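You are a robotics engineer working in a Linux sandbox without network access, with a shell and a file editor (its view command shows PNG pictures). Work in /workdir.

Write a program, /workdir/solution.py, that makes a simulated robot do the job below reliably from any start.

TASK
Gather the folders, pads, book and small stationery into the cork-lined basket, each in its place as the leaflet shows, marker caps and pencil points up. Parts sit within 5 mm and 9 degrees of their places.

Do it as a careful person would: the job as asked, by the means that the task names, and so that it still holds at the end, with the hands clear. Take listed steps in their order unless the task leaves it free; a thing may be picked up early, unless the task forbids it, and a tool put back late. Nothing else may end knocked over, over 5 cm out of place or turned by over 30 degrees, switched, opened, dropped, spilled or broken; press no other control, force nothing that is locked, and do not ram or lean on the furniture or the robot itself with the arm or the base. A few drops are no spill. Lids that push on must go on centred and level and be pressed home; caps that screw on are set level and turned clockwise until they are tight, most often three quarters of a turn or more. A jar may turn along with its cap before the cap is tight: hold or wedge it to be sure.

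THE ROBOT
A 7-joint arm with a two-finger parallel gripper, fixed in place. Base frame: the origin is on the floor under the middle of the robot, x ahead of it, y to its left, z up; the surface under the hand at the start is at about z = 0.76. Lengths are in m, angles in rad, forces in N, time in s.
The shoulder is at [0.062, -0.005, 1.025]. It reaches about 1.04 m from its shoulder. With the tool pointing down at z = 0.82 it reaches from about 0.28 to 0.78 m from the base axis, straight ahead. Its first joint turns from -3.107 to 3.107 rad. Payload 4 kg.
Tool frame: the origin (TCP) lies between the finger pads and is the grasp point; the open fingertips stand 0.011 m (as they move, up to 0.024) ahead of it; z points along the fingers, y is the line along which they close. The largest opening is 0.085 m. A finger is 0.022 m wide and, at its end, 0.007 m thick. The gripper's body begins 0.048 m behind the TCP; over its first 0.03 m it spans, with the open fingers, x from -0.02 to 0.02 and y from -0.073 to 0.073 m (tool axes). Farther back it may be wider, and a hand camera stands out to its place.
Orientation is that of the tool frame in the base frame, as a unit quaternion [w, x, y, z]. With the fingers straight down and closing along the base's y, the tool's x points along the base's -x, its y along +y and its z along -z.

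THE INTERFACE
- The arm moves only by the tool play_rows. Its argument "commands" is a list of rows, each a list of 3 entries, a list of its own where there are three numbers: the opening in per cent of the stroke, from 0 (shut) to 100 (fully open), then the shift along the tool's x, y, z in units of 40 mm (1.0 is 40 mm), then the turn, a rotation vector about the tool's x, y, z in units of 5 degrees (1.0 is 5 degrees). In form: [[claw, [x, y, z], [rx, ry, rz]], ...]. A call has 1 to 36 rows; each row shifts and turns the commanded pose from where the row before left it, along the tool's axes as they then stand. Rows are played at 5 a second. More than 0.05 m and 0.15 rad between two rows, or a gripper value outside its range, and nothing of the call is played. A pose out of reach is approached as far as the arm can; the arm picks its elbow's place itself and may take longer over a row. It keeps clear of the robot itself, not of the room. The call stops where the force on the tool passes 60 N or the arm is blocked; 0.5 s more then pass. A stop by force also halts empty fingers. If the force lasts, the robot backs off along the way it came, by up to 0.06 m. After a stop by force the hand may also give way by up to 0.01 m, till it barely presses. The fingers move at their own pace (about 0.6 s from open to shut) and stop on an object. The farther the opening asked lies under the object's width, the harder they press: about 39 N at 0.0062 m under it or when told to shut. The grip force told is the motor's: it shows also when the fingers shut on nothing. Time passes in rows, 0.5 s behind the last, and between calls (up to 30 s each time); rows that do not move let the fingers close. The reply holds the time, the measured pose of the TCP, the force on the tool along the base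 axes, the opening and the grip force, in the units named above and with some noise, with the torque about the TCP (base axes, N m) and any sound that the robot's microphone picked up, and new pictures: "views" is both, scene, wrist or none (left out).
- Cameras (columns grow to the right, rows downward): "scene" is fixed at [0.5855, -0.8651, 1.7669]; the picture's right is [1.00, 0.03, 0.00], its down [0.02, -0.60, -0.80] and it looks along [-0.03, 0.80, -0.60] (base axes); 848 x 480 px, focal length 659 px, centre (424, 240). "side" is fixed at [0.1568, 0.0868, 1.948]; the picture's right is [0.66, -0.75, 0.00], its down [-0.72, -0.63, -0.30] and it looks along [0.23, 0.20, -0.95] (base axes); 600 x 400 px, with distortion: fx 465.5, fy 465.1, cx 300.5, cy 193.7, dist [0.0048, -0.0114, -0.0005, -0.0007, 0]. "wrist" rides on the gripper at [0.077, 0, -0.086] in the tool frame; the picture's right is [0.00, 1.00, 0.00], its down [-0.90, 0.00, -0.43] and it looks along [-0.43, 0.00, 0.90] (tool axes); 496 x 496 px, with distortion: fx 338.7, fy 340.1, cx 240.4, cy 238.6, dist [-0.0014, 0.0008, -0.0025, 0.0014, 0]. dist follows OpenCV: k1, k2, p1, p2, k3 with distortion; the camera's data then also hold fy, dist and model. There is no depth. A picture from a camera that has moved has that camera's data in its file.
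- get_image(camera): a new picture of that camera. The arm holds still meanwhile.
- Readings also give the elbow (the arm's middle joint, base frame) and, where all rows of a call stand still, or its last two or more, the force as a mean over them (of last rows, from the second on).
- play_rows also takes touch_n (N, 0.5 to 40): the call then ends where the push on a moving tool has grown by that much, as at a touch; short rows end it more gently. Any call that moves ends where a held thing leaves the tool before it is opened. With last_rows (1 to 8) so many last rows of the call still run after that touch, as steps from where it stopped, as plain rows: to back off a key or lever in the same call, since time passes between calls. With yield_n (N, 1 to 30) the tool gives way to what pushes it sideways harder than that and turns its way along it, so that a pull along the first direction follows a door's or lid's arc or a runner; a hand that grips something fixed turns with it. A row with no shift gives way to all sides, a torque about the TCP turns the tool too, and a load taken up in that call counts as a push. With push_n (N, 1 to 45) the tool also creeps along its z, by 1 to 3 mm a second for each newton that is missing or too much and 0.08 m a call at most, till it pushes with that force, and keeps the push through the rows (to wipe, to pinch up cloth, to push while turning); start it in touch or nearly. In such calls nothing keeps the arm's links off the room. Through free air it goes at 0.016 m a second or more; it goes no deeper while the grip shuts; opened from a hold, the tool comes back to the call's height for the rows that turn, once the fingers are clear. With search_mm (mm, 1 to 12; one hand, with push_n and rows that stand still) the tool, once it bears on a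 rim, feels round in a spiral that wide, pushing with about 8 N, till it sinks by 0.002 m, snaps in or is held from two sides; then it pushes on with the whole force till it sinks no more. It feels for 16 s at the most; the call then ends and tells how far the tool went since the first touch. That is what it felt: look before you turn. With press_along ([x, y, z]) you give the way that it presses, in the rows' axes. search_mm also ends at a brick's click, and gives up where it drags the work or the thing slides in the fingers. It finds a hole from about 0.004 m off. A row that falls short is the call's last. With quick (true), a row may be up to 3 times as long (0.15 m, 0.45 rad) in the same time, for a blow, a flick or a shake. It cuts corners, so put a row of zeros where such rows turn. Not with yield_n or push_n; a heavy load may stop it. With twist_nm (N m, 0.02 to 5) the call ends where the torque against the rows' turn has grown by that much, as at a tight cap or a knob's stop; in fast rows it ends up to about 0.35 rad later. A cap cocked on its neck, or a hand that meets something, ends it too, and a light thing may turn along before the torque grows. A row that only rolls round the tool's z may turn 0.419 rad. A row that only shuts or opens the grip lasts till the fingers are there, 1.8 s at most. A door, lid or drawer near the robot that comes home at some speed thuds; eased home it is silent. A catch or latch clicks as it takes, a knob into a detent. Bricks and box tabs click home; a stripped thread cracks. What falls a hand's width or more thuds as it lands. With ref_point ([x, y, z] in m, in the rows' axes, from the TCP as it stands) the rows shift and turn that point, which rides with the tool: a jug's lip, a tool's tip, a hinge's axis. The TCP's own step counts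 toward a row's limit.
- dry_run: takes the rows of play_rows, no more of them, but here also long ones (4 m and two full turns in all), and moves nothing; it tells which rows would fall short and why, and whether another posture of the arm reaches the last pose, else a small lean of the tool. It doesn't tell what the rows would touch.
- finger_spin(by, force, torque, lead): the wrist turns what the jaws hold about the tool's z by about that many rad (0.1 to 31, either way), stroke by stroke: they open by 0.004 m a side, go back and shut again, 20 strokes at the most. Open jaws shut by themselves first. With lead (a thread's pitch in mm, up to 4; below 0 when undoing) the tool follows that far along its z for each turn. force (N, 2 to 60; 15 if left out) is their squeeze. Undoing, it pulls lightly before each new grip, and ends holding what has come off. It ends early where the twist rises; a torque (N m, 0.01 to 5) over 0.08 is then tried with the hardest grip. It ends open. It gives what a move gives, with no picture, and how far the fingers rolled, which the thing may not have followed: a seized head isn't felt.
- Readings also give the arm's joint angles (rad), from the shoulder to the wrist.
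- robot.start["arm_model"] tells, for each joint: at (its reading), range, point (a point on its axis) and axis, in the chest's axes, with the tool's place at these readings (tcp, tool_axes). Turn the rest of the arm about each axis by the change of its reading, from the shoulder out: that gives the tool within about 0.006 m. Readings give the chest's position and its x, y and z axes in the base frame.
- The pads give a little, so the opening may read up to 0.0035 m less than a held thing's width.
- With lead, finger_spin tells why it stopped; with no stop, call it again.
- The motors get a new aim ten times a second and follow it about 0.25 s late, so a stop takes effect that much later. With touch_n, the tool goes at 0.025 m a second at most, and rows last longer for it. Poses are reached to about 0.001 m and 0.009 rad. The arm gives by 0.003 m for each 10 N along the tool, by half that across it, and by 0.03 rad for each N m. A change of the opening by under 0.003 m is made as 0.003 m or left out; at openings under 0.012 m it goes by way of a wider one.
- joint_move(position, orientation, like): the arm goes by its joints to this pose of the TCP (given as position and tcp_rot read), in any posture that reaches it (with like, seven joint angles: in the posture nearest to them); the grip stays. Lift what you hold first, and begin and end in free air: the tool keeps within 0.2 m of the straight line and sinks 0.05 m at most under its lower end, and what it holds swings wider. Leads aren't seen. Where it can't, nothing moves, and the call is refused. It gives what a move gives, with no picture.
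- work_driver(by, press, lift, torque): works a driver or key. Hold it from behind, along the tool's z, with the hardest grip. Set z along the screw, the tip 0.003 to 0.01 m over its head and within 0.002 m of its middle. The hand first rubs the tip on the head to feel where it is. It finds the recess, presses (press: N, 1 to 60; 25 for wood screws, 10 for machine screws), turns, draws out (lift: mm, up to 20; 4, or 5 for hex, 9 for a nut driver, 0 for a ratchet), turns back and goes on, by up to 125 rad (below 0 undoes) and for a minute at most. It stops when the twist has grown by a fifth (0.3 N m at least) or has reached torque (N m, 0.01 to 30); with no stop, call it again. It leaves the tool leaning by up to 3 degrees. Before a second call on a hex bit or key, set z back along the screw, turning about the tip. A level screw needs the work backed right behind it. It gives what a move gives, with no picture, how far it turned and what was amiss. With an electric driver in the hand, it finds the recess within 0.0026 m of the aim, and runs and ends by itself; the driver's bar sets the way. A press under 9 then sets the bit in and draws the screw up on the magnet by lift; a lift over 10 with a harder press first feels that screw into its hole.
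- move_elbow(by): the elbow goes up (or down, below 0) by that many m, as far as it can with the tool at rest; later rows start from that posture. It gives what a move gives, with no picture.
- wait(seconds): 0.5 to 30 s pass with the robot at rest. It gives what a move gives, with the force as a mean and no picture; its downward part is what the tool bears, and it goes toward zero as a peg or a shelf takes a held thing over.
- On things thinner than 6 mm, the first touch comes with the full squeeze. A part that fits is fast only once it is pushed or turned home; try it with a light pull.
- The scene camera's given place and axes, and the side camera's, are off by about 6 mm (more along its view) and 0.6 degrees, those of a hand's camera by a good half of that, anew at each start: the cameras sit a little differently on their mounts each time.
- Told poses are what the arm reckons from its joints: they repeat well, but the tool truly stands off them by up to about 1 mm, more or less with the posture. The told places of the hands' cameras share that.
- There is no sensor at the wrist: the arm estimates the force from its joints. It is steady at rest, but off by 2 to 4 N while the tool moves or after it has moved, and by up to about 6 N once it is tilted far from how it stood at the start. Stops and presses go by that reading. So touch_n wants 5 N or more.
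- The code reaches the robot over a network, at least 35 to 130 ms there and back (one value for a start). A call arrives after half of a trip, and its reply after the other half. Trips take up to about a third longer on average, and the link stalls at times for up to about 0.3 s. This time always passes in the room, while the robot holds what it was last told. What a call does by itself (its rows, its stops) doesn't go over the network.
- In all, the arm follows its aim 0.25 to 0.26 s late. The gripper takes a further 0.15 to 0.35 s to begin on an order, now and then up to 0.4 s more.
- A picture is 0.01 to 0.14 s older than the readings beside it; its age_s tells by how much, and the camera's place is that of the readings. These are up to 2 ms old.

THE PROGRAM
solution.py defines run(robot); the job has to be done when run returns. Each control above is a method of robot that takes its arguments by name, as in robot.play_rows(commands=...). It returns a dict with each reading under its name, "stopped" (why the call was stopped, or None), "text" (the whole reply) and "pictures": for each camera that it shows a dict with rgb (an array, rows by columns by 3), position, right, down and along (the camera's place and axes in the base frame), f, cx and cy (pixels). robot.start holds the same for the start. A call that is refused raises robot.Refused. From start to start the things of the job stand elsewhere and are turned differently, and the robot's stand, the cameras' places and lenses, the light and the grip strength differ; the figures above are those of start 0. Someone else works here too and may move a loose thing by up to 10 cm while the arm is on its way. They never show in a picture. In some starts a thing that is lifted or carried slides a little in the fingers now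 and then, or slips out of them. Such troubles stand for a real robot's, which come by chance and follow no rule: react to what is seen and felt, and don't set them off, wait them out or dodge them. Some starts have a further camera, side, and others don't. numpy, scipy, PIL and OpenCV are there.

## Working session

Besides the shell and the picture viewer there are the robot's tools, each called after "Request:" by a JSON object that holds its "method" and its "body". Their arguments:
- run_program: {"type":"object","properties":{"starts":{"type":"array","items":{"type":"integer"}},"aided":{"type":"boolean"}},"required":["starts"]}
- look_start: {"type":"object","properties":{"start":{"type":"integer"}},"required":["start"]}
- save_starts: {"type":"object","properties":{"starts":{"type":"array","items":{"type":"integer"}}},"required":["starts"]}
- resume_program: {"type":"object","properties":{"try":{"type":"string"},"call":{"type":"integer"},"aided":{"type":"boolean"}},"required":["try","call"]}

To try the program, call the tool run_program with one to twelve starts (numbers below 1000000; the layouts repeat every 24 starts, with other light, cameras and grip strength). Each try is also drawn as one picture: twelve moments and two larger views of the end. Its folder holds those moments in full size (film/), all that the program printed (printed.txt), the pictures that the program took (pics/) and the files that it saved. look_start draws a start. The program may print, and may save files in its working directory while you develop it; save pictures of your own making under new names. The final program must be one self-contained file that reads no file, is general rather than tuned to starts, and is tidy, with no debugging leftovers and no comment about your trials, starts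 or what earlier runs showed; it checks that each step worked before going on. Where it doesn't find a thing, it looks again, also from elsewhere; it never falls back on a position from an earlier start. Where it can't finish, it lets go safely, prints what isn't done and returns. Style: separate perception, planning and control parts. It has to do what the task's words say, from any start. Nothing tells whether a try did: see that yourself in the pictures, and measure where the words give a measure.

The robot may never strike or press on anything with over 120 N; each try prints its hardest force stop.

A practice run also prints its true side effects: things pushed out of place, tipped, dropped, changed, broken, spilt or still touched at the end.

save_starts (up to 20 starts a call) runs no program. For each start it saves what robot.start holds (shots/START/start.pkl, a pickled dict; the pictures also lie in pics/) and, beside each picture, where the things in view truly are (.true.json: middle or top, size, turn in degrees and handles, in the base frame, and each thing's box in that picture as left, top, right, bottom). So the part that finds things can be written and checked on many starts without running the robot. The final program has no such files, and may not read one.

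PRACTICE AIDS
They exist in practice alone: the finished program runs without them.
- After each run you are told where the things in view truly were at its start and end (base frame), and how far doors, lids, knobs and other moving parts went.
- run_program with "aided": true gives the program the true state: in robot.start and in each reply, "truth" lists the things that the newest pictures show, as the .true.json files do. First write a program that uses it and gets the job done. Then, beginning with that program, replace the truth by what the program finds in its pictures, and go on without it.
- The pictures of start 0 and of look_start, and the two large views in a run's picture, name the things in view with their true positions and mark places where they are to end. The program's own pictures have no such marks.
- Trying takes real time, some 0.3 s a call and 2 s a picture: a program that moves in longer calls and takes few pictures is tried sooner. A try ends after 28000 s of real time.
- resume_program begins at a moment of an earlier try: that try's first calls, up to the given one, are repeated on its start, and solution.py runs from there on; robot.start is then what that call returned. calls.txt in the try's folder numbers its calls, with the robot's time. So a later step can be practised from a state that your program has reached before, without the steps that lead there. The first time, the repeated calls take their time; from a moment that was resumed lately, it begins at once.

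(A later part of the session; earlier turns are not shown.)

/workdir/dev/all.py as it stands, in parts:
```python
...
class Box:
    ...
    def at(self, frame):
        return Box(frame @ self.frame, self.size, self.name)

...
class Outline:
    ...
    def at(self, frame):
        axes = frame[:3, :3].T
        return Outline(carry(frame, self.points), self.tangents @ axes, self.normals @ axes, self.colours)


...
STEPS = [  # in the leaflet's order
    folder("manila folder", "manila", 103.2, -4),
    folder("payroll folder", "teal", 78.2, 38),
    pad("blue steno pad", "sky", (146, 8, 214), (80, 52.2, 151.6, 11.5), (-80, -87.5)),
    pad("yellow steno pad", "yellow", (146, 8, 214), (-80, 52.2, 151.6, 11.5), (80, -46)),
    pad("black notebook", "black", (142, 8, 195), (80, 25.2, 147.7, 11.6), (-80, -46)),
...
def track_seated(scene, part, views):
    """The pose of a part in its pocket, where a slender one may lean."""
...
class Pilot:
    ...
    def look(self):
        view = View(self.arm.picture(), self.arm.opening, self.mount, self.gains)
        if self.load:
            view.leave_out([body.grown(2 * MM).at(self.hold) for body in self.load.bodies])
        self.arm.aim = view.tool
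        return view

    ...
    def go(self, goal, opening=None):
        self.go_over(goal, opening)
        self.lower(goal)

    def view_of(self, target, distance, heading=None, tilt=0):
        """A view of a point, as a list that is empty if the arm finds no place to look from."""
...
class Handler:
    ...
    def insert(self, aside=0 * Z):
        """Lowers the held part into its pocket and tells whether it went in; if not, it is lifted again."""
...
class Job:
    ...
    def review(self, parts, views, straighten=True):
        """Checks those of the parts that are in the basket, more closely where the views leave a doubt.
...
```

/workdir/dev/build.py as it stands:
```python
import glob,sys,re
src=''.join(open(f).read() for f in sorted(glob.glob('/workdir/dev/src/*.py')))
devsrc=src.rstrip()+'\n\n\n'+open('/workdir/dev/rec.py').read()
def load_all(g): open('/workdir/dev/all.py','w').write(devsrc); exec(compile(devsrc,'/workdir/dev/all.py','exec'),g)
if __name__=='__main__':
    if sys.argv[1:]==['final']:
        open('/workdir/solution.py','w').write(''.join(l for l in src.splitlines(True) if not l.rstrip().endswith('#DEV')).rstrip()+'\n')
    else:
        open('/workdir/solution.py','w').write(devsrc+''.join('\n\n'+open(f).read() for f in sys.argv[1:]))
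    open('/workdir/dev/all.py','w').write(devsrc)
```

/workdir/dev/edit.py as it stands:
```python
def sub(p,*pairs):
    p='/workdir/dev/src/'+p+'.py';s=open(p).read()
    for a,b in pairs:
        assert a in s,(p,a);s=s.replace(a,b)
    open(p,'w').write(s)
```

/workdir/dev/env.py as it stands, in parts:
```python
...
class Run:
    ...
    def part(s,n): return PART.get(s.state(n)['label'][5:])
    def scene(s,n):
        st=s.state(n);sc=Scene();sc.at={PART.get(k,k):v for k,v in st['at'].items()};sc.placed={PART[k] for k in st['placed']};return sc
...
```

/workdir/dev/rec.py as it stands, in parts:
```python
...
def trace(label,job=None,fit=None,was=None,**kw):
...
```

```bash
cd /workdir && cat > /tmp/ed.py <<'E'
import sys;sys.path.insert(0,'/workdir/dev')
from edit import sub
sub('i_job',("""                    near = [other for other in STEPS if other.kind == "flat"] if part.kind == "flat" else [part]
                    self.review(near, [self.pilot.look()], straighten=part.kind == "flat")
""","""                    self.review(neighbours(part), [self.pilot.look()], straighten=part.kind == "flat")
"""),
("""            found = track_seated(scene, part, views)
            trace("seated\"""","""            self.troubles.pop(part, None)
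            found = track_seated(scene, part, views)
            trace("seated\""""),
("""                self.troubles.pop(part, None)
                return nudges == 0""","""                return nudges == 0"""),
("""        trace("==== end", job=self)  #DEV
""","""        trace("==== end", job=self)  #DEV
        self.pilot.view_of(self.scene.at["basket"][:3, 3], 0.5)
"""),
("class Job:",'''def neighbours(part):
    """The part, and the folders and pads that the fingers may brush as they let it go."""
    return [other for other in STEPS
            if other is part or (other.kind == part.kind == "flat" and abs(other.mouth[1] - part.mouth[1]) < 0.035)]


class Job:'''))
E
python3 /tmp/ed.py; python3 dev/build.py && python3 -c "import solution"; cat /tmp/ja.txt /tmp/jb.txt
```

```text
100 28s 
102 35s DETOUR red stapler 7.9 (g3.1 t4.8 s0.0) 8s; red stapler 7.2 (g2.4 t0.0 s4.8)
101 26s 
103 24s battery pack 10.2 (g2.0 t0.0 s8.2)
105 158s manila folder NO PLAN 58s; payroll folder 15.3 (g6.3 t1.5 s7.4); yellow steno pad 15.3 (g5.7 t1.5 s8.2)
```

Request:
{"method": "run_program", "body": {"starts": [0,1,2,3,4,5,6,7,8,9,10,11], "aided": true}}

```text
start 0: the program ran to its end; ended at 2042 s after 891 calls; force stops 0; side effects: none; picture: runs/011_start0/film.png
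truly, at the start (base frame, m): manila folder middle [0.132, 0.612, 0.878], turned 41.0 degrees; payroll folder middle [0.105, 0.644, 0.878], turned 41.0 degrees; steno pad middle [0.222, 0.63, 0.872], turned 41.0 degrees; steno pad middle [0.129, 0.493, 0.872], turned 41.0 degrees; spiral notebook middle [0.25, 0.598, 0.862], turned 41.0 degrees; spiral notebook middle [0.101, 0.525, 0.862], turned 41.0 degrees; paperback book middle [0.262, 0.553, 0.852], turned 41.0 degrees; battery pack middle [0.149, 0.455, 0.82], turned 41.0 degrees; pencil middle [0.667, 0.14, 0.779], turned -44.0 degrees; pencil middle [0.725, 0.085, 0.779], turned -44.0 degrees; flip chart marker middle [0.696, 0.112, 0.783], turned -44.0 degrees; flip chart marker middle [0.754, 0.056, 0.783], turned -44.0 degrees; flip chart marker middle [0.639, 0.168, 0.783], turned -44.0 degrees; stapler middle [0.348, 0.142, 0.774], turned -174.0 degrees; stapler middle [0.164, 0.324, 0.774], turned 23.0 degrees; wall charger middle [0.431, 0.102, 0.79], turned 33.0 degrees
truly, at the end (base frame, m): manila folder middle [0.518, 0.404, 0.88], turned -45.0 degrees; payroll folder middle [0.501, 0.387, 0.88], turned -45.0 degrees; steno pad middle [0.424, 0.428, 0.875], turned -45.0 degrees; steno pad middle [0.538, 0.313, 0.875], turned -45.0 degrees; spiral notebook middle [0.404, 0.408, 0.865], turned -45.0 degrees; spiral notebook middle [0.52, 0.294, 0.865], turned -45.0 degrees; paperback book middle [0.37, 0.397, 0.86], turned -45.0 degrees; battery pack middle [0.449, 0.319, 0.843], turned -47.0 degrees; pencil middle [0.443, 0.246, 0.843], turned 96.0 degrees; pencil middle [0.537, 0.229, 0.86], turned -31.0 degrees; flip chart marker middle [0.463, 0.254, 0.846], turned -87.0 degrees;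 flip chart marker middle [0.486, 0.224, 0.846], turned 1.0 degrees; flip chart marker middle [0.514, 0.2, 0.846], turned 12.0 degrees; stapler middle [0.333, 0.372, 0.821], turned -45.0 degrees; stapler middle [0.403, 0.302, 0.821], turned -45.0 degrees; wall charger middle [0.283, 0.361, 0.83], turned -45.0 degrees
Not done: the left pencil (it was not found).

start 1: the program ran to its end; ended at 2542 s after 1060 calls; force stops 0; side effects: none; picture: runs/011_start1/film.png
truly, at the start (base frame, m): manila folder middle [0.528, 0.376, 0.878], turned -23.0 degrees; payroll folder middle [0.545, 0.415, 0.878], turned -23.0 degrees; steno pad middle [0.584, 0.303, 0.872], turned -23.0 degrees; steno pad middle [0.421, 0.326, 0.872], turned -23.0 degrees; spiral notebook middle [0.568, 0.264, 0.862], turned -23.0 degrees; spiral notebook middle [0.437, 0.365, 0.862], turned -23.0 degrees; paperback book middle [0.533, 0.234, 0.852], turned -23.0 degrees; battery pack middle [0.395, 0.292, 0.82], turned -23.0 degrees; pencil middle [0.491, -0.322, 0.779], turned -76.0 degrees; pencil middle [0.511, -0.4, 0.779], turned -76.0 degrees; flip chart marker middle [0.501, -0.362, 0.783], turned -76.0 degrees; flip chart marker middle [0.521, -0.439, 0.783], turned -76.0 degrees; flip chart marker middle [0.481, -0.284, 0.783], turned -76.0 degrees; stapler middle [0.302, -0.144, 0.774], turned -148.0 degrees; stapler middle [0.328, 0.042, 0.774], turned -102.0 degrees; wall charger middle [0.285, -0.283, 0.79], turned 24.0 degrees
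truly, at the end (base frame, m): manila folder middle [0.603, -0.028, 0.88], turned -90.0 degrees; payroll folder middle [0.579, -0.03, 0.88], turned -90.0 degrees; steno pad middle [0.553, 0.052, 0.875], turned -90.0 degrees; steno pad middle [0.554, -0.11, 0.875], turned -90.0 degrees; spiral notebook middle [0.526, 0.049, 0.865], turned -90.0 degrees; spiral notebook middle [0.525, -0.113, 0.865], turned -90.0 degrees; paperback book middle [0.493, 0.066, 0.86], turned -90.0 degrees; battery pack middle [0.493, -0.043, 0.843], turned -90.0 degrees; pencil middle [0.488, -0.13, 0.861], turned -29.0 degrees; pencil middle [0.488, -0.171, 0.86], turned -31.0 degrees; flip chart marker middle [0.454, -0.098, 0.846], turned -16.0 degrees; flip chart marker middle [0.453, -0.136, 0.846], turned -16.0 degrees; flip chart marker middle [0.455, -0.172, 0.846], turned -16.0 degrees; stapler middle [0.447, 0.079, 0.821], turned -90.0 degrees; stapler middle [0.449, -0.02, 0.821], turned -90.0 degrees; wall charger middle [0.406, 0.104, 0.83], turned -91.0 degrees
Not done: the left pencil (it was not found).
Not done: the right pencil (it is not seen in its pocket).

start 2: the program ran to its end; ended at 2398 s after 983 calls; force stops 0; side effects: none; picture: runs/011_start2/film.png
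truly, at the start (base frame, m): manila folder middle [0.164, 0.581, 0.878], turned 53.0 degrees; payroll folder middle [0.13, 0.607, 0.878], turned 53.0 degrees; steno pad middle [0.249, 0.617, 0.872], turned 53.0 degrees; steno pad middle [0.185, 0.464, 0.872], turned 53.0 degrees; spiral notebook middle [0.282, 0.591, 0.862], turned 53.0 degrees; spiral notebook middle [0.152, 0.49, 0.862], turned 53.0 degrees; paperback book middle [0.303, 0.55, 0.852], turned 53.0 degrees; battery pack middle [0.212, 0.431, 0.82], turned 53.0 degrees; pencil middle [0.672, 0.127, 0.779], turned -46.0 degrees; pencil middle [0.728, 0.07, 0.779], turned -46.0 degrees; flip chart marker middle [0.7, 0.098, 0.783], turned -46.0 degrees; flip chart marker middle [0.756, 0.041, 0.783], turned -46.0 degrees; flip chart marker middle [0.644, 0.155, 0.783], turned -46.0 degrees; stapler middle [0.396, 0.098, 0.774], turned 158.0 degrees; stapler middle [0.249, 0.249, 0.774], turned -106.0 degrees; wall charger middle [0.79, -0.027, 0.79], turned -13.0 degrees
truly, at the end (base frame, m): manila folder middle [0.52, 0.404, 0.88], turned -45.0 degrees; payroll folder middle [0.502, 0.388, 0.88], turned -45.0 degrees; steno pad middle [0.427, 0.425, 0.875], turned -45.0 degrees; steno pad middle [0.538, 0.316, 0.875], turned -45.0 degrees; spiral notebook middle [0.408, 0.407, 0.865], turned -45.0 degrees; spiral notebook middle [0.519, 0.296, 0.865], turned -45.0 degrees; paperback book middle [0.371, 0.396, 0.86], turned -45.0 degrees; battery pack middle [0.449, 0.319, 0.843], turned -47.0 degrees; pencil middle [0.509, 0.259, 0.86], turned -15.0 degrees; pencil middle [0.473, 0.274, 0.822], turned 43.0 degrees; flip chart marker middle [0.461, 0.253, 0.846], turned -83.0 degrees;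 flip chart marker middle [0.487, 0.227, 0.846], turned 0.0 degrees; flip chart marker middle [0.514, 0.201, 0.846], turned 29.0 degrees; stapler middle [0.331, 0.372, 0.821], turned -45.0 degrees; stapler middle [0.403, 0.302, 0.821], turned -45.0 degrees; wall charger middle [0.283, 0.361, 0.83], turned -45.0 degrees
Not done: the right pencil (it was not found).

start 3: the program ran to its end; ended at 2404 s after 1073 calls; force stops 0; side effects: none; picture: runs/011_start3/film.png
truly, at the start (base frame, m): manila folder middle [0.269, 0.634, 0.878], turned 53.0 degrees; payroll folder middle [0.235, 0.659, 0.878], turned 53.0 degrees; steno pad middle [0.353, 0.671, 0.872], turned 53.0 degrees; steno pad middle [0.291, 0.517, 0.872], turned 53.0 degrees; spiral notebook middle [0.387, 0.645, 0.862], turned 53.0 degrees; spiral notebook middle [0.258, 0.542, 0.862], turned 53.0 degrees; paperback book middle [0.408, 0.605, 0.852], turned 53.0 degrees; battery pack middle [0.319, 0.484, 0.82], turned 53.0 degrees; pencil middle [0.7, 0.095, 0.779], turned -42.0 degrees; pencil middle [0.76, 0.042, 0.779], turned -42.0 degrees; flip chart marker middle [0.731, 0.068, 0.783], turned -42.0 degrees; flip chart marker middle [0.79, 0.014, 0.783], turned -42.0 degrees; flip chart marker middle [0.671, 0.121, 0.783], turned -42.0 degrees; stapler middle [0.442, 0.061, 0.774], turned 65.0 degrees; stapler middle [0.341, 0.205, 0.774], turned -32.0 degrees; wall charger middle [0.698, -0.163, 0.79], turned 3.0 degrees
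truly, at the end (base frame, m): manila folder middle [0.555, 0.369, 0.88], turned -45.0 degrees; payroll folder middle [0.537, 0.351, 0.88], turned -45.0 degrees; steno pad middle [0.463, 0.389, 0.875], turned -45.0 degrees; steno pad middle [0.575, 0.279, 0.875], turned -45.0 degrees; spiral notebook middle [0.443, 0.371, 0.865], turned -45.0 degrees; spiral notebook middle [0.556, 0.256, 0.865], turned -45.0 degrees; paperback book middle [0.409, 0.361, 0.86], turned -45.0 degrees; battery pack middle [0.484, 0.284, 0.843], turned -45.0 degrees; pencil middle [0.546, 0.223, 0.86], turned -17.0 degrees; pencil middle [0.574, 0.195, 0.86], turned -11.0 degrees; flip chart marker middle [0.497, 0.216, 0.846], turned 36.0 degrees; flip chart marker middle [0.523, 0.192, 0.846], turned -5.0 degrees; flip chart marker middle [0.549, 0.166, 0.846], turned 13.0 degrees; stapler middle [0.366, 0.337, 0.821], turned -45.0 degrees; stapler middle [0.439, 0.268, 0.821], turned -45.0 degrees; wall charger middle [0.319, 0.326, 0.83], turned -45.0 degrees
Not done: the left pencil (it was not found).
Not done: the right pencil (it is not seen in its pocket).

start 4: the program ran to its end; ended at 2555 s after 1088 calls; force stops 0; side effects: none; picture: runs/011_start4/film.png
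truly, at the start (base frame, m): manila folder middle [0.51, 0.337, 0.878], turned -2.0 degrees; payroll folder middle [0.512, 0.379, 0.878], turned -2.0 degrees; steno pad middle [0.588, 0.288, 0.872], turned -2.0 degrees; steno pad middle [0.426, 0.253, 0.872], turned -2.0 degrees; spiral notebook middle [0.586, 0.246, 0.862], turned -2.0 degrees; spiral notebook middle [0.428, 0.295, 0.862], turned -2.0 degrees; paperback book middle [0.565, 0.205, 0.852], turned -2.0 degrees; battery pack middle [0.415, 0.211, 0.82], turned -2.0 degrees; pencil middle [0.514, -0.317, 0.779], turned -89.0 degrees; pencil middle [0.515, -0.397, 0.779], turned -89.0 degrees; flip chart marker middle [0.515, -0.358, 0.783], turned -89.0 degrees; flip chart marker middle [0.516, -0.438, 0.783], turned -89.0 degrees; flip chart marker middle [0.513, -0.278, 0.783], turned -89.0 degrees; stapler middle [0.306, -0.163, 0.774], turned -103.0 degrees; stapler middle [0.319, 0.089, 0.774], turned 43.0 degrees; wall charger middle [0.373, -0.273, 0.79], turned -58.0 degrees
truly, at the end (base frame, m): manila folder middle [0.603, -0.03, 0.88], turned -90.0 degrees; payroll folder middle [0.581, -0.03, 0.881], turned -90.0 degrees; steno pad middle [0.554, 0.051, 0.875], turned -90.0 degrees; steno pad middle [0.553, -0.107, 0.875], turned -90.0 degrees; spiral notebook middle [0.526, 0.049, 0.865], turned -90.0 degrees; spiral notebook middle [0.525, -0.109, 0.865], turned -90.0 degrees; paperback book middle [0.494, 0.068, 0.86], turned -90.0 degrees; battery pack middle [0.494, -0.042, 0.843], turned -89.0 degrees; pencil middle [0.491, -0.133, 0.86], turned -32.0 degrees; pencil middle [0.493, -0.169, 0.86], turned -29.0 degrees; flip chart marker middle [0.455, -0.098, 0.846], turned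 -16.0 degrees; flip chart marker middle [0.454, -0.136, 0.846], turned -15.0 degrees; flip chart marker middle [0.455, -0.172, 0.846], turned -15.0 degrees; stapler middle [0.451, 0.078, 0.821], turned -90.0 degrees; stapler middle [0.45, -0.022, 0.821], turned -90.0 degrees; wall charger middle [0.406, 0.104, 0.83], turned -90.0 degrees
Not done: the left pencil (it was not found).
Not done: the right pencil (it is not seen in its pocket).

start 5: the program ran to its end; ended at 3035 s after 1370 calls; force stops 0; side effects: none; picture: runs/011_start5/film.png
truly, at the start (base frame, m): manila folder middle [0.511, 0.256, 0.878], turned -1.0 degrees; payroll folder middle [0.511, 0.298, 0.878], turned -1.0 degrees; steno pad middle [0.59, 0.209, 0.872], turned -1.0 degrees; steno pad middle [0.429, 0.169, 0.872], turned -1.0 degrees; spiral notebook middle [0.589, 0.167, 0.862], turned -1.0 degrees; spiral notebook middle [0.43, 0.211, 0.862], turned -1.0 degrees; paperback book middle [0.568, 0.125, 0.852], turned -1.0 degrees; battery pack middle [0.418, 0.128, 0.82], turned -1.0 degrees; pencil middle [0.535, -0.445, 0.779], turned -90.0 degrees; pencil middle [0.534, -0.525, 0.779], turned -90.0 degrees; flip chart marker middle [0.535, -0.486, 0.783], turned -90.0 degrees; flip chart marker middle [0.534, -0.566, 0.783], turned -90.0 degrees; flip chart marker middle [0.535, -0.406, 0.783], turned -90.0 degrees; stapler middle [0.308, -0.229, 0.774], turned -177.0 degrees; stapler middle [0.292, 0.071, 0.774], turned 80.0 degrees; wall charger middle [0.29, -0.505, 0.79], turned -43.0 degrees
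truly, at the end (base frame, m): manila folder middle [0.603, -0.131, 0.88], turned -90.0 degrees; payroll folder middle [0.578, -0.131, 0.88], turned -90.0 degrees; steno pad middle [0.552, -0.051, 0.875], turned -91.0 degrees; steno pad middle [0.552, -0.211, 0.875], turned -90.0 degrees; spiral notebook middle [0.525, -0.049, 0.865], turned -90.0 degrees; spiral notebook middle [0.525, -0.209, 0.865], turned -90.0 degrees; paperback book middle [0.493, -0.034, 0.86], turned -91.0 degrees; battery pack middle [0.494, -0.142, 0.843], turned -91.0 degrees; pencil middle [0.488, -0.23, 0.861], turned -73.0 degrees; pencil middle [0.491, -0.268, 0.86], turned -57.0 degrees; flip chart marker middle [0.454, -0.198, 0.846], turned -25.0 degrees; flip chart marker middle [0.455, -0.236, 0.846], turned -33.0 degrees; flip chart marker middle [0.456, -0.271, 0.846], turned -30.0 degrees; stapler middle [0.447, -0.02, 0.821], turned -90.0 degrees; stapler middle [0.449, -0.123, 0.821], turned -90.0 degrees; wall charger middle [0.405, 0.004, 0.83], turned -91.0 degrees
Not done: the left pencil (it was not found).
Not done: the right pencil (it was not found).

start 6: the program ran to its end; ended at 2859 s after 1303 calls; force stops 0; side effects: none; picture: runs/011_start6/film.png
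truly, at the start (base frame, m): manila folder middle [0.215, 0.572, 0.878], turned 34.0 degrees; payroll folder middle [0.191, 0.607, 0.878], turned 34.0 degrees; steno pad middle [0.307, 0.579, 0.872], turned 34.0 degrees; steno pad middle [0.198, 0.454, 0.872], turned 34.0 degrees; spiral notebook middle [0.33, 0.544, 0.862], turned 34.0 degrees; spiral notebook middle [0.175, 0.489, 0.862], turned 34.0 degrees; paperback book middle [0.337, 0.499, 0.852], turned 34.0 degrees; battery pack middle [0.213, 0.414, 0.82], turned 34.0 degrees; pencil middle [0.667, 0.103, 0.779], turned -48.0 degrees; pencil middle [0.721, 0.044, 0.779], turned -48.0 degrees; flip chart marker middle [0.694, 0.073, 0.783], turned -48.0 degrees; flip chart marker middle [0.748, 0.013, 0.783], turned -48.0 degrees; flip chart marker middle [0.64, 0.132, 0.783], turned -48.0 degrees; stapler middle [0.467, 0.054, 0.774], turned -16.0 degrees; stapler middle [0.278, 0.233, 0.774], turned -132.0 degrees; wall charger middle [0.629, -0.111, 0.79], turned -74.0 degrees
truly, at the end (base frame, m): manila folder middle [0.554, 0.369, 0.88], turned -45.0 degrees; payroll folder middle [0.537, 0.352, 0.88], turned -45.0 degrees; steno pad middle [0.461, 0.393, 0.875], turned -45.0 degrees; steno pad middle [0.576, 0.278, 0.875], turned -45.0 degrees; spiral notebook middle [0.443, 0.371, 0.865], turned -45.0 degrees; spiral notebook middle [0.553, 0.26, 0.865], turned -44.0 degrees; paperback book middle [0.407, 0.36, 0.86], turned -45.0 degrees; battery pack middle [0.485, 0.284, 0.843], turned -47.0 degrees; pencil middle [0.545, 0.221, 0.86], turned -16.0 degrees; pencil middle [0.57, 0.189, 0.86], turned -29.0 degrees; flip chart marker middle [0.497, 0.216, 0.846], turned 35.0 degrees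; flip chart marker middle [0.523, 0.192, 0.846], turned 46.0 degrees; flip chart marker middle [0.551, 0.164, 0.846], turned -16.0 degrees; stapler middle [0.366, 0.338, 0.821], turned -45.0 degrees; stapler middle [0.44, 0.266, 0.821], turned -45.0 degrees; wall charger middle [0.318, 0.326, 0.83], turned 135.0 degrees
Not done: the left pencil (it was not found).
Not done: the right pencil (it was not found).

start 7: the program ran to its end; ended at 1482 s after 584 calls; force stops 0; side effects: none; picture: runs/011_start7/film.png
truly, at the start (base frame, m): manila folder middle [0.539, 0.407, 0.878], turned -14.0 degrees; payroll folder middle [0.549, 0.447, 0.878], turned -14.0 degrees; steno pad middle [0.606, 0.343, 0.872], turned -14.0 degrees; steno pad middle [0.44, 0.341, 0.872], turned -14.0 degrees; spiral notebook middle [0.596, 0.302, 0.862], turned -14.0 degrees; spiral notebook middle [0.45, 0.382, 0.862], turned -14.0 degrees; paperback book middle [0.566, 0.267, 0.852], turned -14.0 degrees; battery pack middle [0.421, 0.303, 0.82], turned -14.0 degrees; pencil middle [0.522, -0.272, 0.779], turned -90.0 degrees; pencil middle [0.522, -0.352, 0.779], turned -90.0 degrees; flip chart marker middle [0.522, -0.313, 0.783], turned -90.0 degrees; flip chart marker middle [0.522, -0.393, 0.783], turned -90.0 degrees; flip chart marker middle [0.522, -0.233, 0.783], turned -90.0 degrees; stapler middle [0.313, -0.112, 0.774], turned 122.0 degrees; stapler middle [0.313, 0.156, 0.774], turned -177.0 degrees; wall charger middle [0.386, -0.314, 0.79], turned 130.0 degrees
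truly, at the end (base frame, m): manila folder middle [0.604, 0.022, 0.88], turned -90.0 degrees; payroll folder middle [0.579, 0.02, 0.88], turned -90.0 degrees; steno pad middle [0.554, 0.098, 0.875], turned -90.0 degrees; steno pad middle [0.553, -0.059, 0.875], turned -91.0 degrees; spiral notebook middle [0.524, 0.102, 0.865], turned -90.0 degrees; spiral notebook middle [0.525, -0.062, 0.865], turned -90.0 degrees; paperback book middle [0.494, 0.119, 0.86], turned -90.0 degrees; battery pack middle [0.494, 0.008, 0.843], turned -90.0 degrees; pencil middle [0.493, -0.076, 0.86], turned -32.0 degrees; pencil middle [0.492, -0.116, 0.86], turned -30.0 degrees; flip chart marker middle [0.454, -0.046, 0.846], turned -14.0 degrees; flip chart marker middle [0.454, -0.083, 0.846], turned -15.0 degrees; flip chart marker middle [0.453, -0.121, 0.846], turned -1.0 degrees; stapler middle [0.447, 0.129, 0.821], turned -90.0 degrees; stapler middle [0.448, 0.03, 0.821], turned -90.0 degrees; wall charger middle [0.406, 0.156, 0.83], turned 90.0 degrees

start 8: the program ran to its end; ended at 2397 s after 1134 calls; force stops 0; side effects: none; picture: runs/011_start8/film.png
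truly, at the start (base frame, m): manila folder middle [0.21, 0.66, 0.878], turned 42.0 degrees; payroll folder middle [0.182, 0.691, 0.878], turned 42.0 degrees; steno pad middle [0.3, 0.68, 0.872], turned 42.0 degrees; steno pad middle [0.21, 0.541, 0.872], turned 42.0 degrees; spiral notebook middle [0.328, 0.649, 0.862], turned 42.0 degrees; spiral notebook middle [0.182, 0.572, 0.862], turned 42.0 degrees; paperback book middle [0.342, 0.605, 0.852], turned 42.0 degrees; battery pack middle [0.231, 0.503, 0.82], turned 42.0 degrees; pencil middle [0.672, 0.14, 0.779], turned -55.0 degrees; pencil middle [0.719, 0.075, 0.779], turned -55.0 degrees; flip chart marker middle [0.696, 0.106, 0.783], turned -55.0 degrees; flip chart marker middle [0.742, 0.041, 0.783], turned -55.0 degrees; flip chart marker middle [0.65, 0.172, 0.783], turned -55.0 degrees; stapler middle [0.445, 0.15, 0.774], turned 116.0 degrees; stapler middle [0.234, 0.34, 0.774], turned -92.0 degrees; wall charger middle [0.61, -0.045, 0.79], turned 151.0 degrees
truly, at the end (base frame, m): manila folder middle [0.549, 0.436, 0.88], turned -45.0 degrees; payroll folder middle [0.094, 0.787, 0.763], turned 43.0 degrees; steno pad middle [0.462, 0.461, 0.875], turned -45.0 degrees; steno pad middle [0.572, 0.35, 0.875], turned -45.0 degrees; spiral notebook middle [0.444, 0.442, 0.865], turned -45.0 degrees; spiral notebook middle [0.554, 0.331, 0.865], turned -45.0 degrees; paperback book middle [0.408, 0.433, 0.86], turned -45.0 degrees; battery pack middle [0.482, 0.354, 0.843], turned -45.0 degrees; pencil middle [0.546, 0.295, 0.86], turned -15.0 degrees; pencil middle [0.574, 0.265, 0.86], turned -16.0 degrees; flip chart marker middle [0.496, 0.289, 0.846], turned -88.0 degrees; flip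 chart marker middle [0.522, 0.262, 0.846], turned 4.0 degrees; flip chart marker middle [0.548, 0.236, 0.846], turned 29.0 degrees; stapler middle [0.367, 0.408, 0.821], turned -45.0 degrees; stapler middle [0.437, 0.339, 0.821], turned -45.0 degrees; wall charger middle [0.319, 0.396, 0.83], turned 134.0 degrees
Not done: the manila folder (there is no way to set it upright).
Not done: the payroll folder (it was not found).
Not done: the left pencil (it was not found).
Not done: the right pencil (it is not seen in its pocket).

start 9: the program ran to its end; ended at 2212 s after 976 calls; force stops 0; side effects: none; picture: runs/011_start9/film.png
truly, at the start (base frame, m): manila folder middle [0.169, 0.637, 0.878], turned 44.0 degrees; payroll folder middle [0.14, 0.667, 0.878], turned 44.0 degrees; steno pad middle [0.259, 0.659, 0.872], turned 44.0 degrees; steno pad middle [0.172, 0.518, 0.872], turned 44.0 degrees; spiral notebook middle [0.288, 0.629, 0.862], turned 44.0 degrees; spiral notebook middle [0.143, 0.549, 0.862], turned 44.0 degrees; paperback book middle [0.302, 0.585, 0.852], turned 44.0 degrees; battery pack middle [0.194, 0.481, 0.82], turned 44.0 degrees; pencil middle [0.669, 0.215, 0.779], turned -45.0 degrees; pencil middle [0.725, 0.159, 0.779], turned -45.0 degrees; flip chart marker middle [0.698, 0.186, 0.783], turned -45.0 degrees; flip chart marker middle [0.754, 0.13, 0.783], turned -45.0 degrees; flip chart marker middle [0.641, 0.243, 0.783], turned -45.0 degrees; stapler middle [0.543, 0.146, 0.774], turned 143.0 degrees; stapler middle [0.278, 0.322, 0.774], turned -67.0 degrees; wall charger middle [0.828, 0.093, 0.79], turned -179.0 degrees
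truly, at the end (base frame, m): manila folder middle [0.519, 0.476, 0.88], turned -45.0 degrees; payroll folder middle [0.501, 0.459, 0.88], turned -45.0 degrees; steno pad middle [0.428, 0.494, 0.875], turned -45.0 degrees; steno pad middle [0.541, 0.381, 0.875], turned -45.0 degrees; spiral notebook middle [0.408, 0.476, 0.865], turned -45.0 degrees; spiral notebook middle [0.517, 0.366, 0.865], turned -45.0 degrees; paperback book middle [0.373, 0.466, 0.86], turned -45.0 degrees; battery pack middle [0.449, 0.391, 0.843], turned -45.0 degrees; pencil middle [0.51, 0.329, 0.86], turned -91.0 degrees; pencil middle [0.537, 0.295, 0.86], turned 16.0 degrees; flip chart marker middle [0.461, 0.323, 0.846], turned -74.0 degrees; flip chart marker middle [0.486, 0.298, 0.846], turned 51.0 degrees; flip chart marker middle [0.512, 0.272, 0.846], turned 29.0 degrees; stapler middle [0.33, 0.444, 0.821], turned -45.0 degrees; stapler middle [0.403, 0.373, 0.821], turned -45.0 degrees; wall charger middle [0.284, 0.431, 0.83], turned 135.0 degrees
Not done: the left pencil (it was not found).
Not done: the right pencil (it was not found).

start 10: the program ran to its end; ended at 1975 s after 846 calls; force stops 0; side effects: none; picture: runs/011_start10/film.png
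truly, at the start (base frame, m): manila folder middle [0.589, 0.397, 0.878], turned -6.0 degrees; payroll folder middle [0.593, 0.438, 0.878], turned -6.0 degrees; steno pad middle [0.664, 0.343, 0.872], turned -6.0 degrees; steno pad middle [0.5, 0.318, 0.872], turned -6.0 degrees; spiral notebook middle [0.659, 0.301, 0.862], turned -6.0 degrees; spiral notebook middle [0.504, 0.36, 0.862], turned -6.0 degrees; paperback book middle [0.635, 0.262, 0.852], turned -6.0 degrees; battery pack middle [0.486, 0.277, 0.82], turned -6.0 degrees; pencil middle [0.497, -0.257, 0.779], turned -105.0 degrees; pencil middle [0.477, -0.335, 0.779], turned -105.0 degrees; flip chart marker middle [0.487, -0.297, 0.783], turned -105.0 degrees; flip chart marker middle [0.467, -0.374, 0.783], turned -105.0 degrees; flip chart marker middle [0.507, -0.219, 0.783], turned -105.0 degrees; stapler middle [0.346, -0.221, 0.774], turned 162.0 degrees; stapler middle [0.308, -0.04, 0.774], turned 158.0 degrees; wall charger middle [0.314, 0.236, 0.79], turned 156.0 degrees
truly, at the end (base frame, m): manila folder middle [0.604, 0.019, 0.88], turned -90.0 degrees; payroll folder middle [0.58, 0.018, 0.88], turned -90.0 degrees; steno pad middle [0.551, 0.097, 0.875], turned -90.0 degrees; steno pad middle [0.5, 0.318, 0.872], turned -6.0 degrees; spiral notebook middle [0.525, 0.103, 0.865], turned -90.0 degrees; spiral notebook middle [0.525, -0.058, 0.865], turned -90.0 degrees; paperback book middle [0.492, 0.119, 0.86], turned -90.0 degrees; battery pack middle [0.486, 0.277, 0.82], turned -6.0 degrees; pencil middle [0.492, -0.077, 0.86], turned -27.0 degrees; pencil middle [0.492, -0.117, 0.86], turned -29.0 degrees; flip chart marker middle [0.454, -0.047, 0.846], turned -14.0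 degrees; flip chart marker middle [0.454, -0.084, 0.846], turned -16.0 degrees; flip chart marker middle [0.454, -0.122, 0.846], turned -1.0 degrees; stapler middle [0.447, 0.129, 0.821], turned -90.0 degrees; stapler middle [0.448, 0.029, 0.821], turned -90.0 degrees; wall charger middle [0.405, 0.153, 0.83], turned 90.0 degrees
Not done: the blue steno pad (there is no way to take it).
Not done: the battery pack (there is no way to take it).
Not done: the right pencil (it is not seen in its pocket).

start 11: the program ran to its end; ended at 2499 s after 1088 calls; force stops 0; side effects: none; picture: runs/011_start11/film.png
truly, at the start (base frame, m): manila folder middle [0.52, 0.443, 0.878], turned -6.0 degrees; payroll folder middle [0.525, 0.485, 0.878], turned -6.0 degrees; steno pad middle [0.595, 0.389, 0.872], turned -6.0 degrees; steno pad middle [0.431, 0.365, 0.872], turned -6.0 degrees; spiral notebook middle [0.59, 0.347, 0.862], turned -6.0 degrees; spiral notebook middle [0.436, 0.407, 0.862], turned -6.0 degrees; paperback book middle [0.565, 0.308, 0.852], turned -6.0 degrees; battery pack middle [0.416, 0.325, 0.82], turned -6.0 degrees; pencil middle [0.527, -0.233, 0.779], turned -93.0 degrees; pencil middle [0.523, -0.313, 0.779], turned -93.0 degrees; flip chart marker middle [0.525, -0.274, 0.783], turned -93.0 degrees; flip chart marker middle [0.521, -0.354, 0.783], turned -93.0 degrees; flip chart marker middle [0.529, -0.194, 0.783], turned -93.0 degrees; stapler middle [0.316, -0.018, 0.774], turned 110.0 degrees; stapler middle [0.305, 0.261, 0.774], turned -87.0 degrees; wall charger middle [0.37, -0.236, 0.79], turned 136.0 degrees
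truly, at the end (base frame, m): manila folder middle [0.603, 0.072, 0.88], turned -90.0 degrees; payroll folder middle [0.579, 0.068, 0.88], turned -90.0 degrees; steno pad middle [0.55, 0.149, 0.875], turned -90.0 degrees; steno pad middle [0.552, -0.009, 0.875], turned -90.0 degrees; spiral notebook middle [0.524, 0.151, 0.865], turned -90.0 degrees; spiral notebook middle [0.525, -0.009, 0.865], turned -91.0 degrees; paperback book middle [0.493, 0.166, 0.86], turned -90.0 degrees; battery pack middle [0.491, 0.058, 0.843], turned -90.0 degrees; pencil middle [0.489, -0.031, 0.861], turned -32.0 degrees; pencil middle [0.491, -0.068, 0.86], turned -31.0 degrees; flip chart marker middle [0.453, 0.004, 0.846], turned -17.0 degrees; flip chart marker middle [0.454, -0.034, 0.846], turned 0.0 degrees; flip chart marker middle [0.454, -0.07, 0.846], turned -17.0 degrees; stapler middle [0.449, 0.179, 0.821], turned -90.0 degrees; stapler middle [0.451, 0.079, 0.821], turned -90.0 degrees; wall charger middle [0.406, 0.205, 0.83], turned 90.0 degrees
Not done: the left pencil (it was not found).
Not done: the right pencil (it was not found).
```

```bash
cd /workdir && ls && ls dev dev/src runs | head -120 && wc -l dev/src/*.py
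```

```text
dev
pics
runs
shots
solution.py
start0
dev:
a.png
all.py
b.png
build.py
c.png
cal.pkl
cmp.py
dist.py
edit.py
env.py
final.py
follow.py
geo.py
jit.py
kins.pkl
lib0.py
m1.py
m1c.py
m2.py
mont.py
p_survey.py
pairs.py
rec.py
scenes.pkl
shapefit.py
show.py
src
src_v1
sum.py
t1.py
t10.py
t11.py
t12.py
t13.py
t14.py
t15.py
t2.py
t3.py
t4.py
t5.py
t6.py
t7.py
t7v.py
t8.py
t9.py
when.py
z_0_scene.png
z_4_scene.png
z_4_side.png

dev/src:
a_geometry.py
b_robot.py
c1_shapes.py
c2_things.py
d1_views.py
d2_fits.py
d3_scene.py
e_planning.py
f_control.py
g_scout.py
h_handler.py
i_job.py

runs:
002_start1
003_start4
004_start4
005_start4
006_start0
006_start1
006_start10
006_start3
006_start5
006_start8
007_start0
008_start0
009_start0
009_start1
009_start2
009_start4
010_start1
010_start10
010_start2
010_start3
010_start4
010_start5
010_start6
010_start7
010_start8
010_start9
011_start0
011_start1
011_start10
011_start11
011_start2
011_start3
011_start4
011_start5
011_start6
011_start7
011_start8
011_start9
   174 dev/src/a_geometry.py
   150 dev/src/b_robot.py
   164 dev/src/c1_shapes.py
   160 dev/src/c2_things.py
    73 dev/src/d1_views.py
   152 dev/src/d2_fits.py
   253 dev/src/d3_scene.py
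   384 dev/src/e_planning.py
   181 dev/src/f_control.py
   148 dev/src/g_scout.py
   186 dev/src/h_handler.py
   125 dev/src/i_job.py
  2150 total
```

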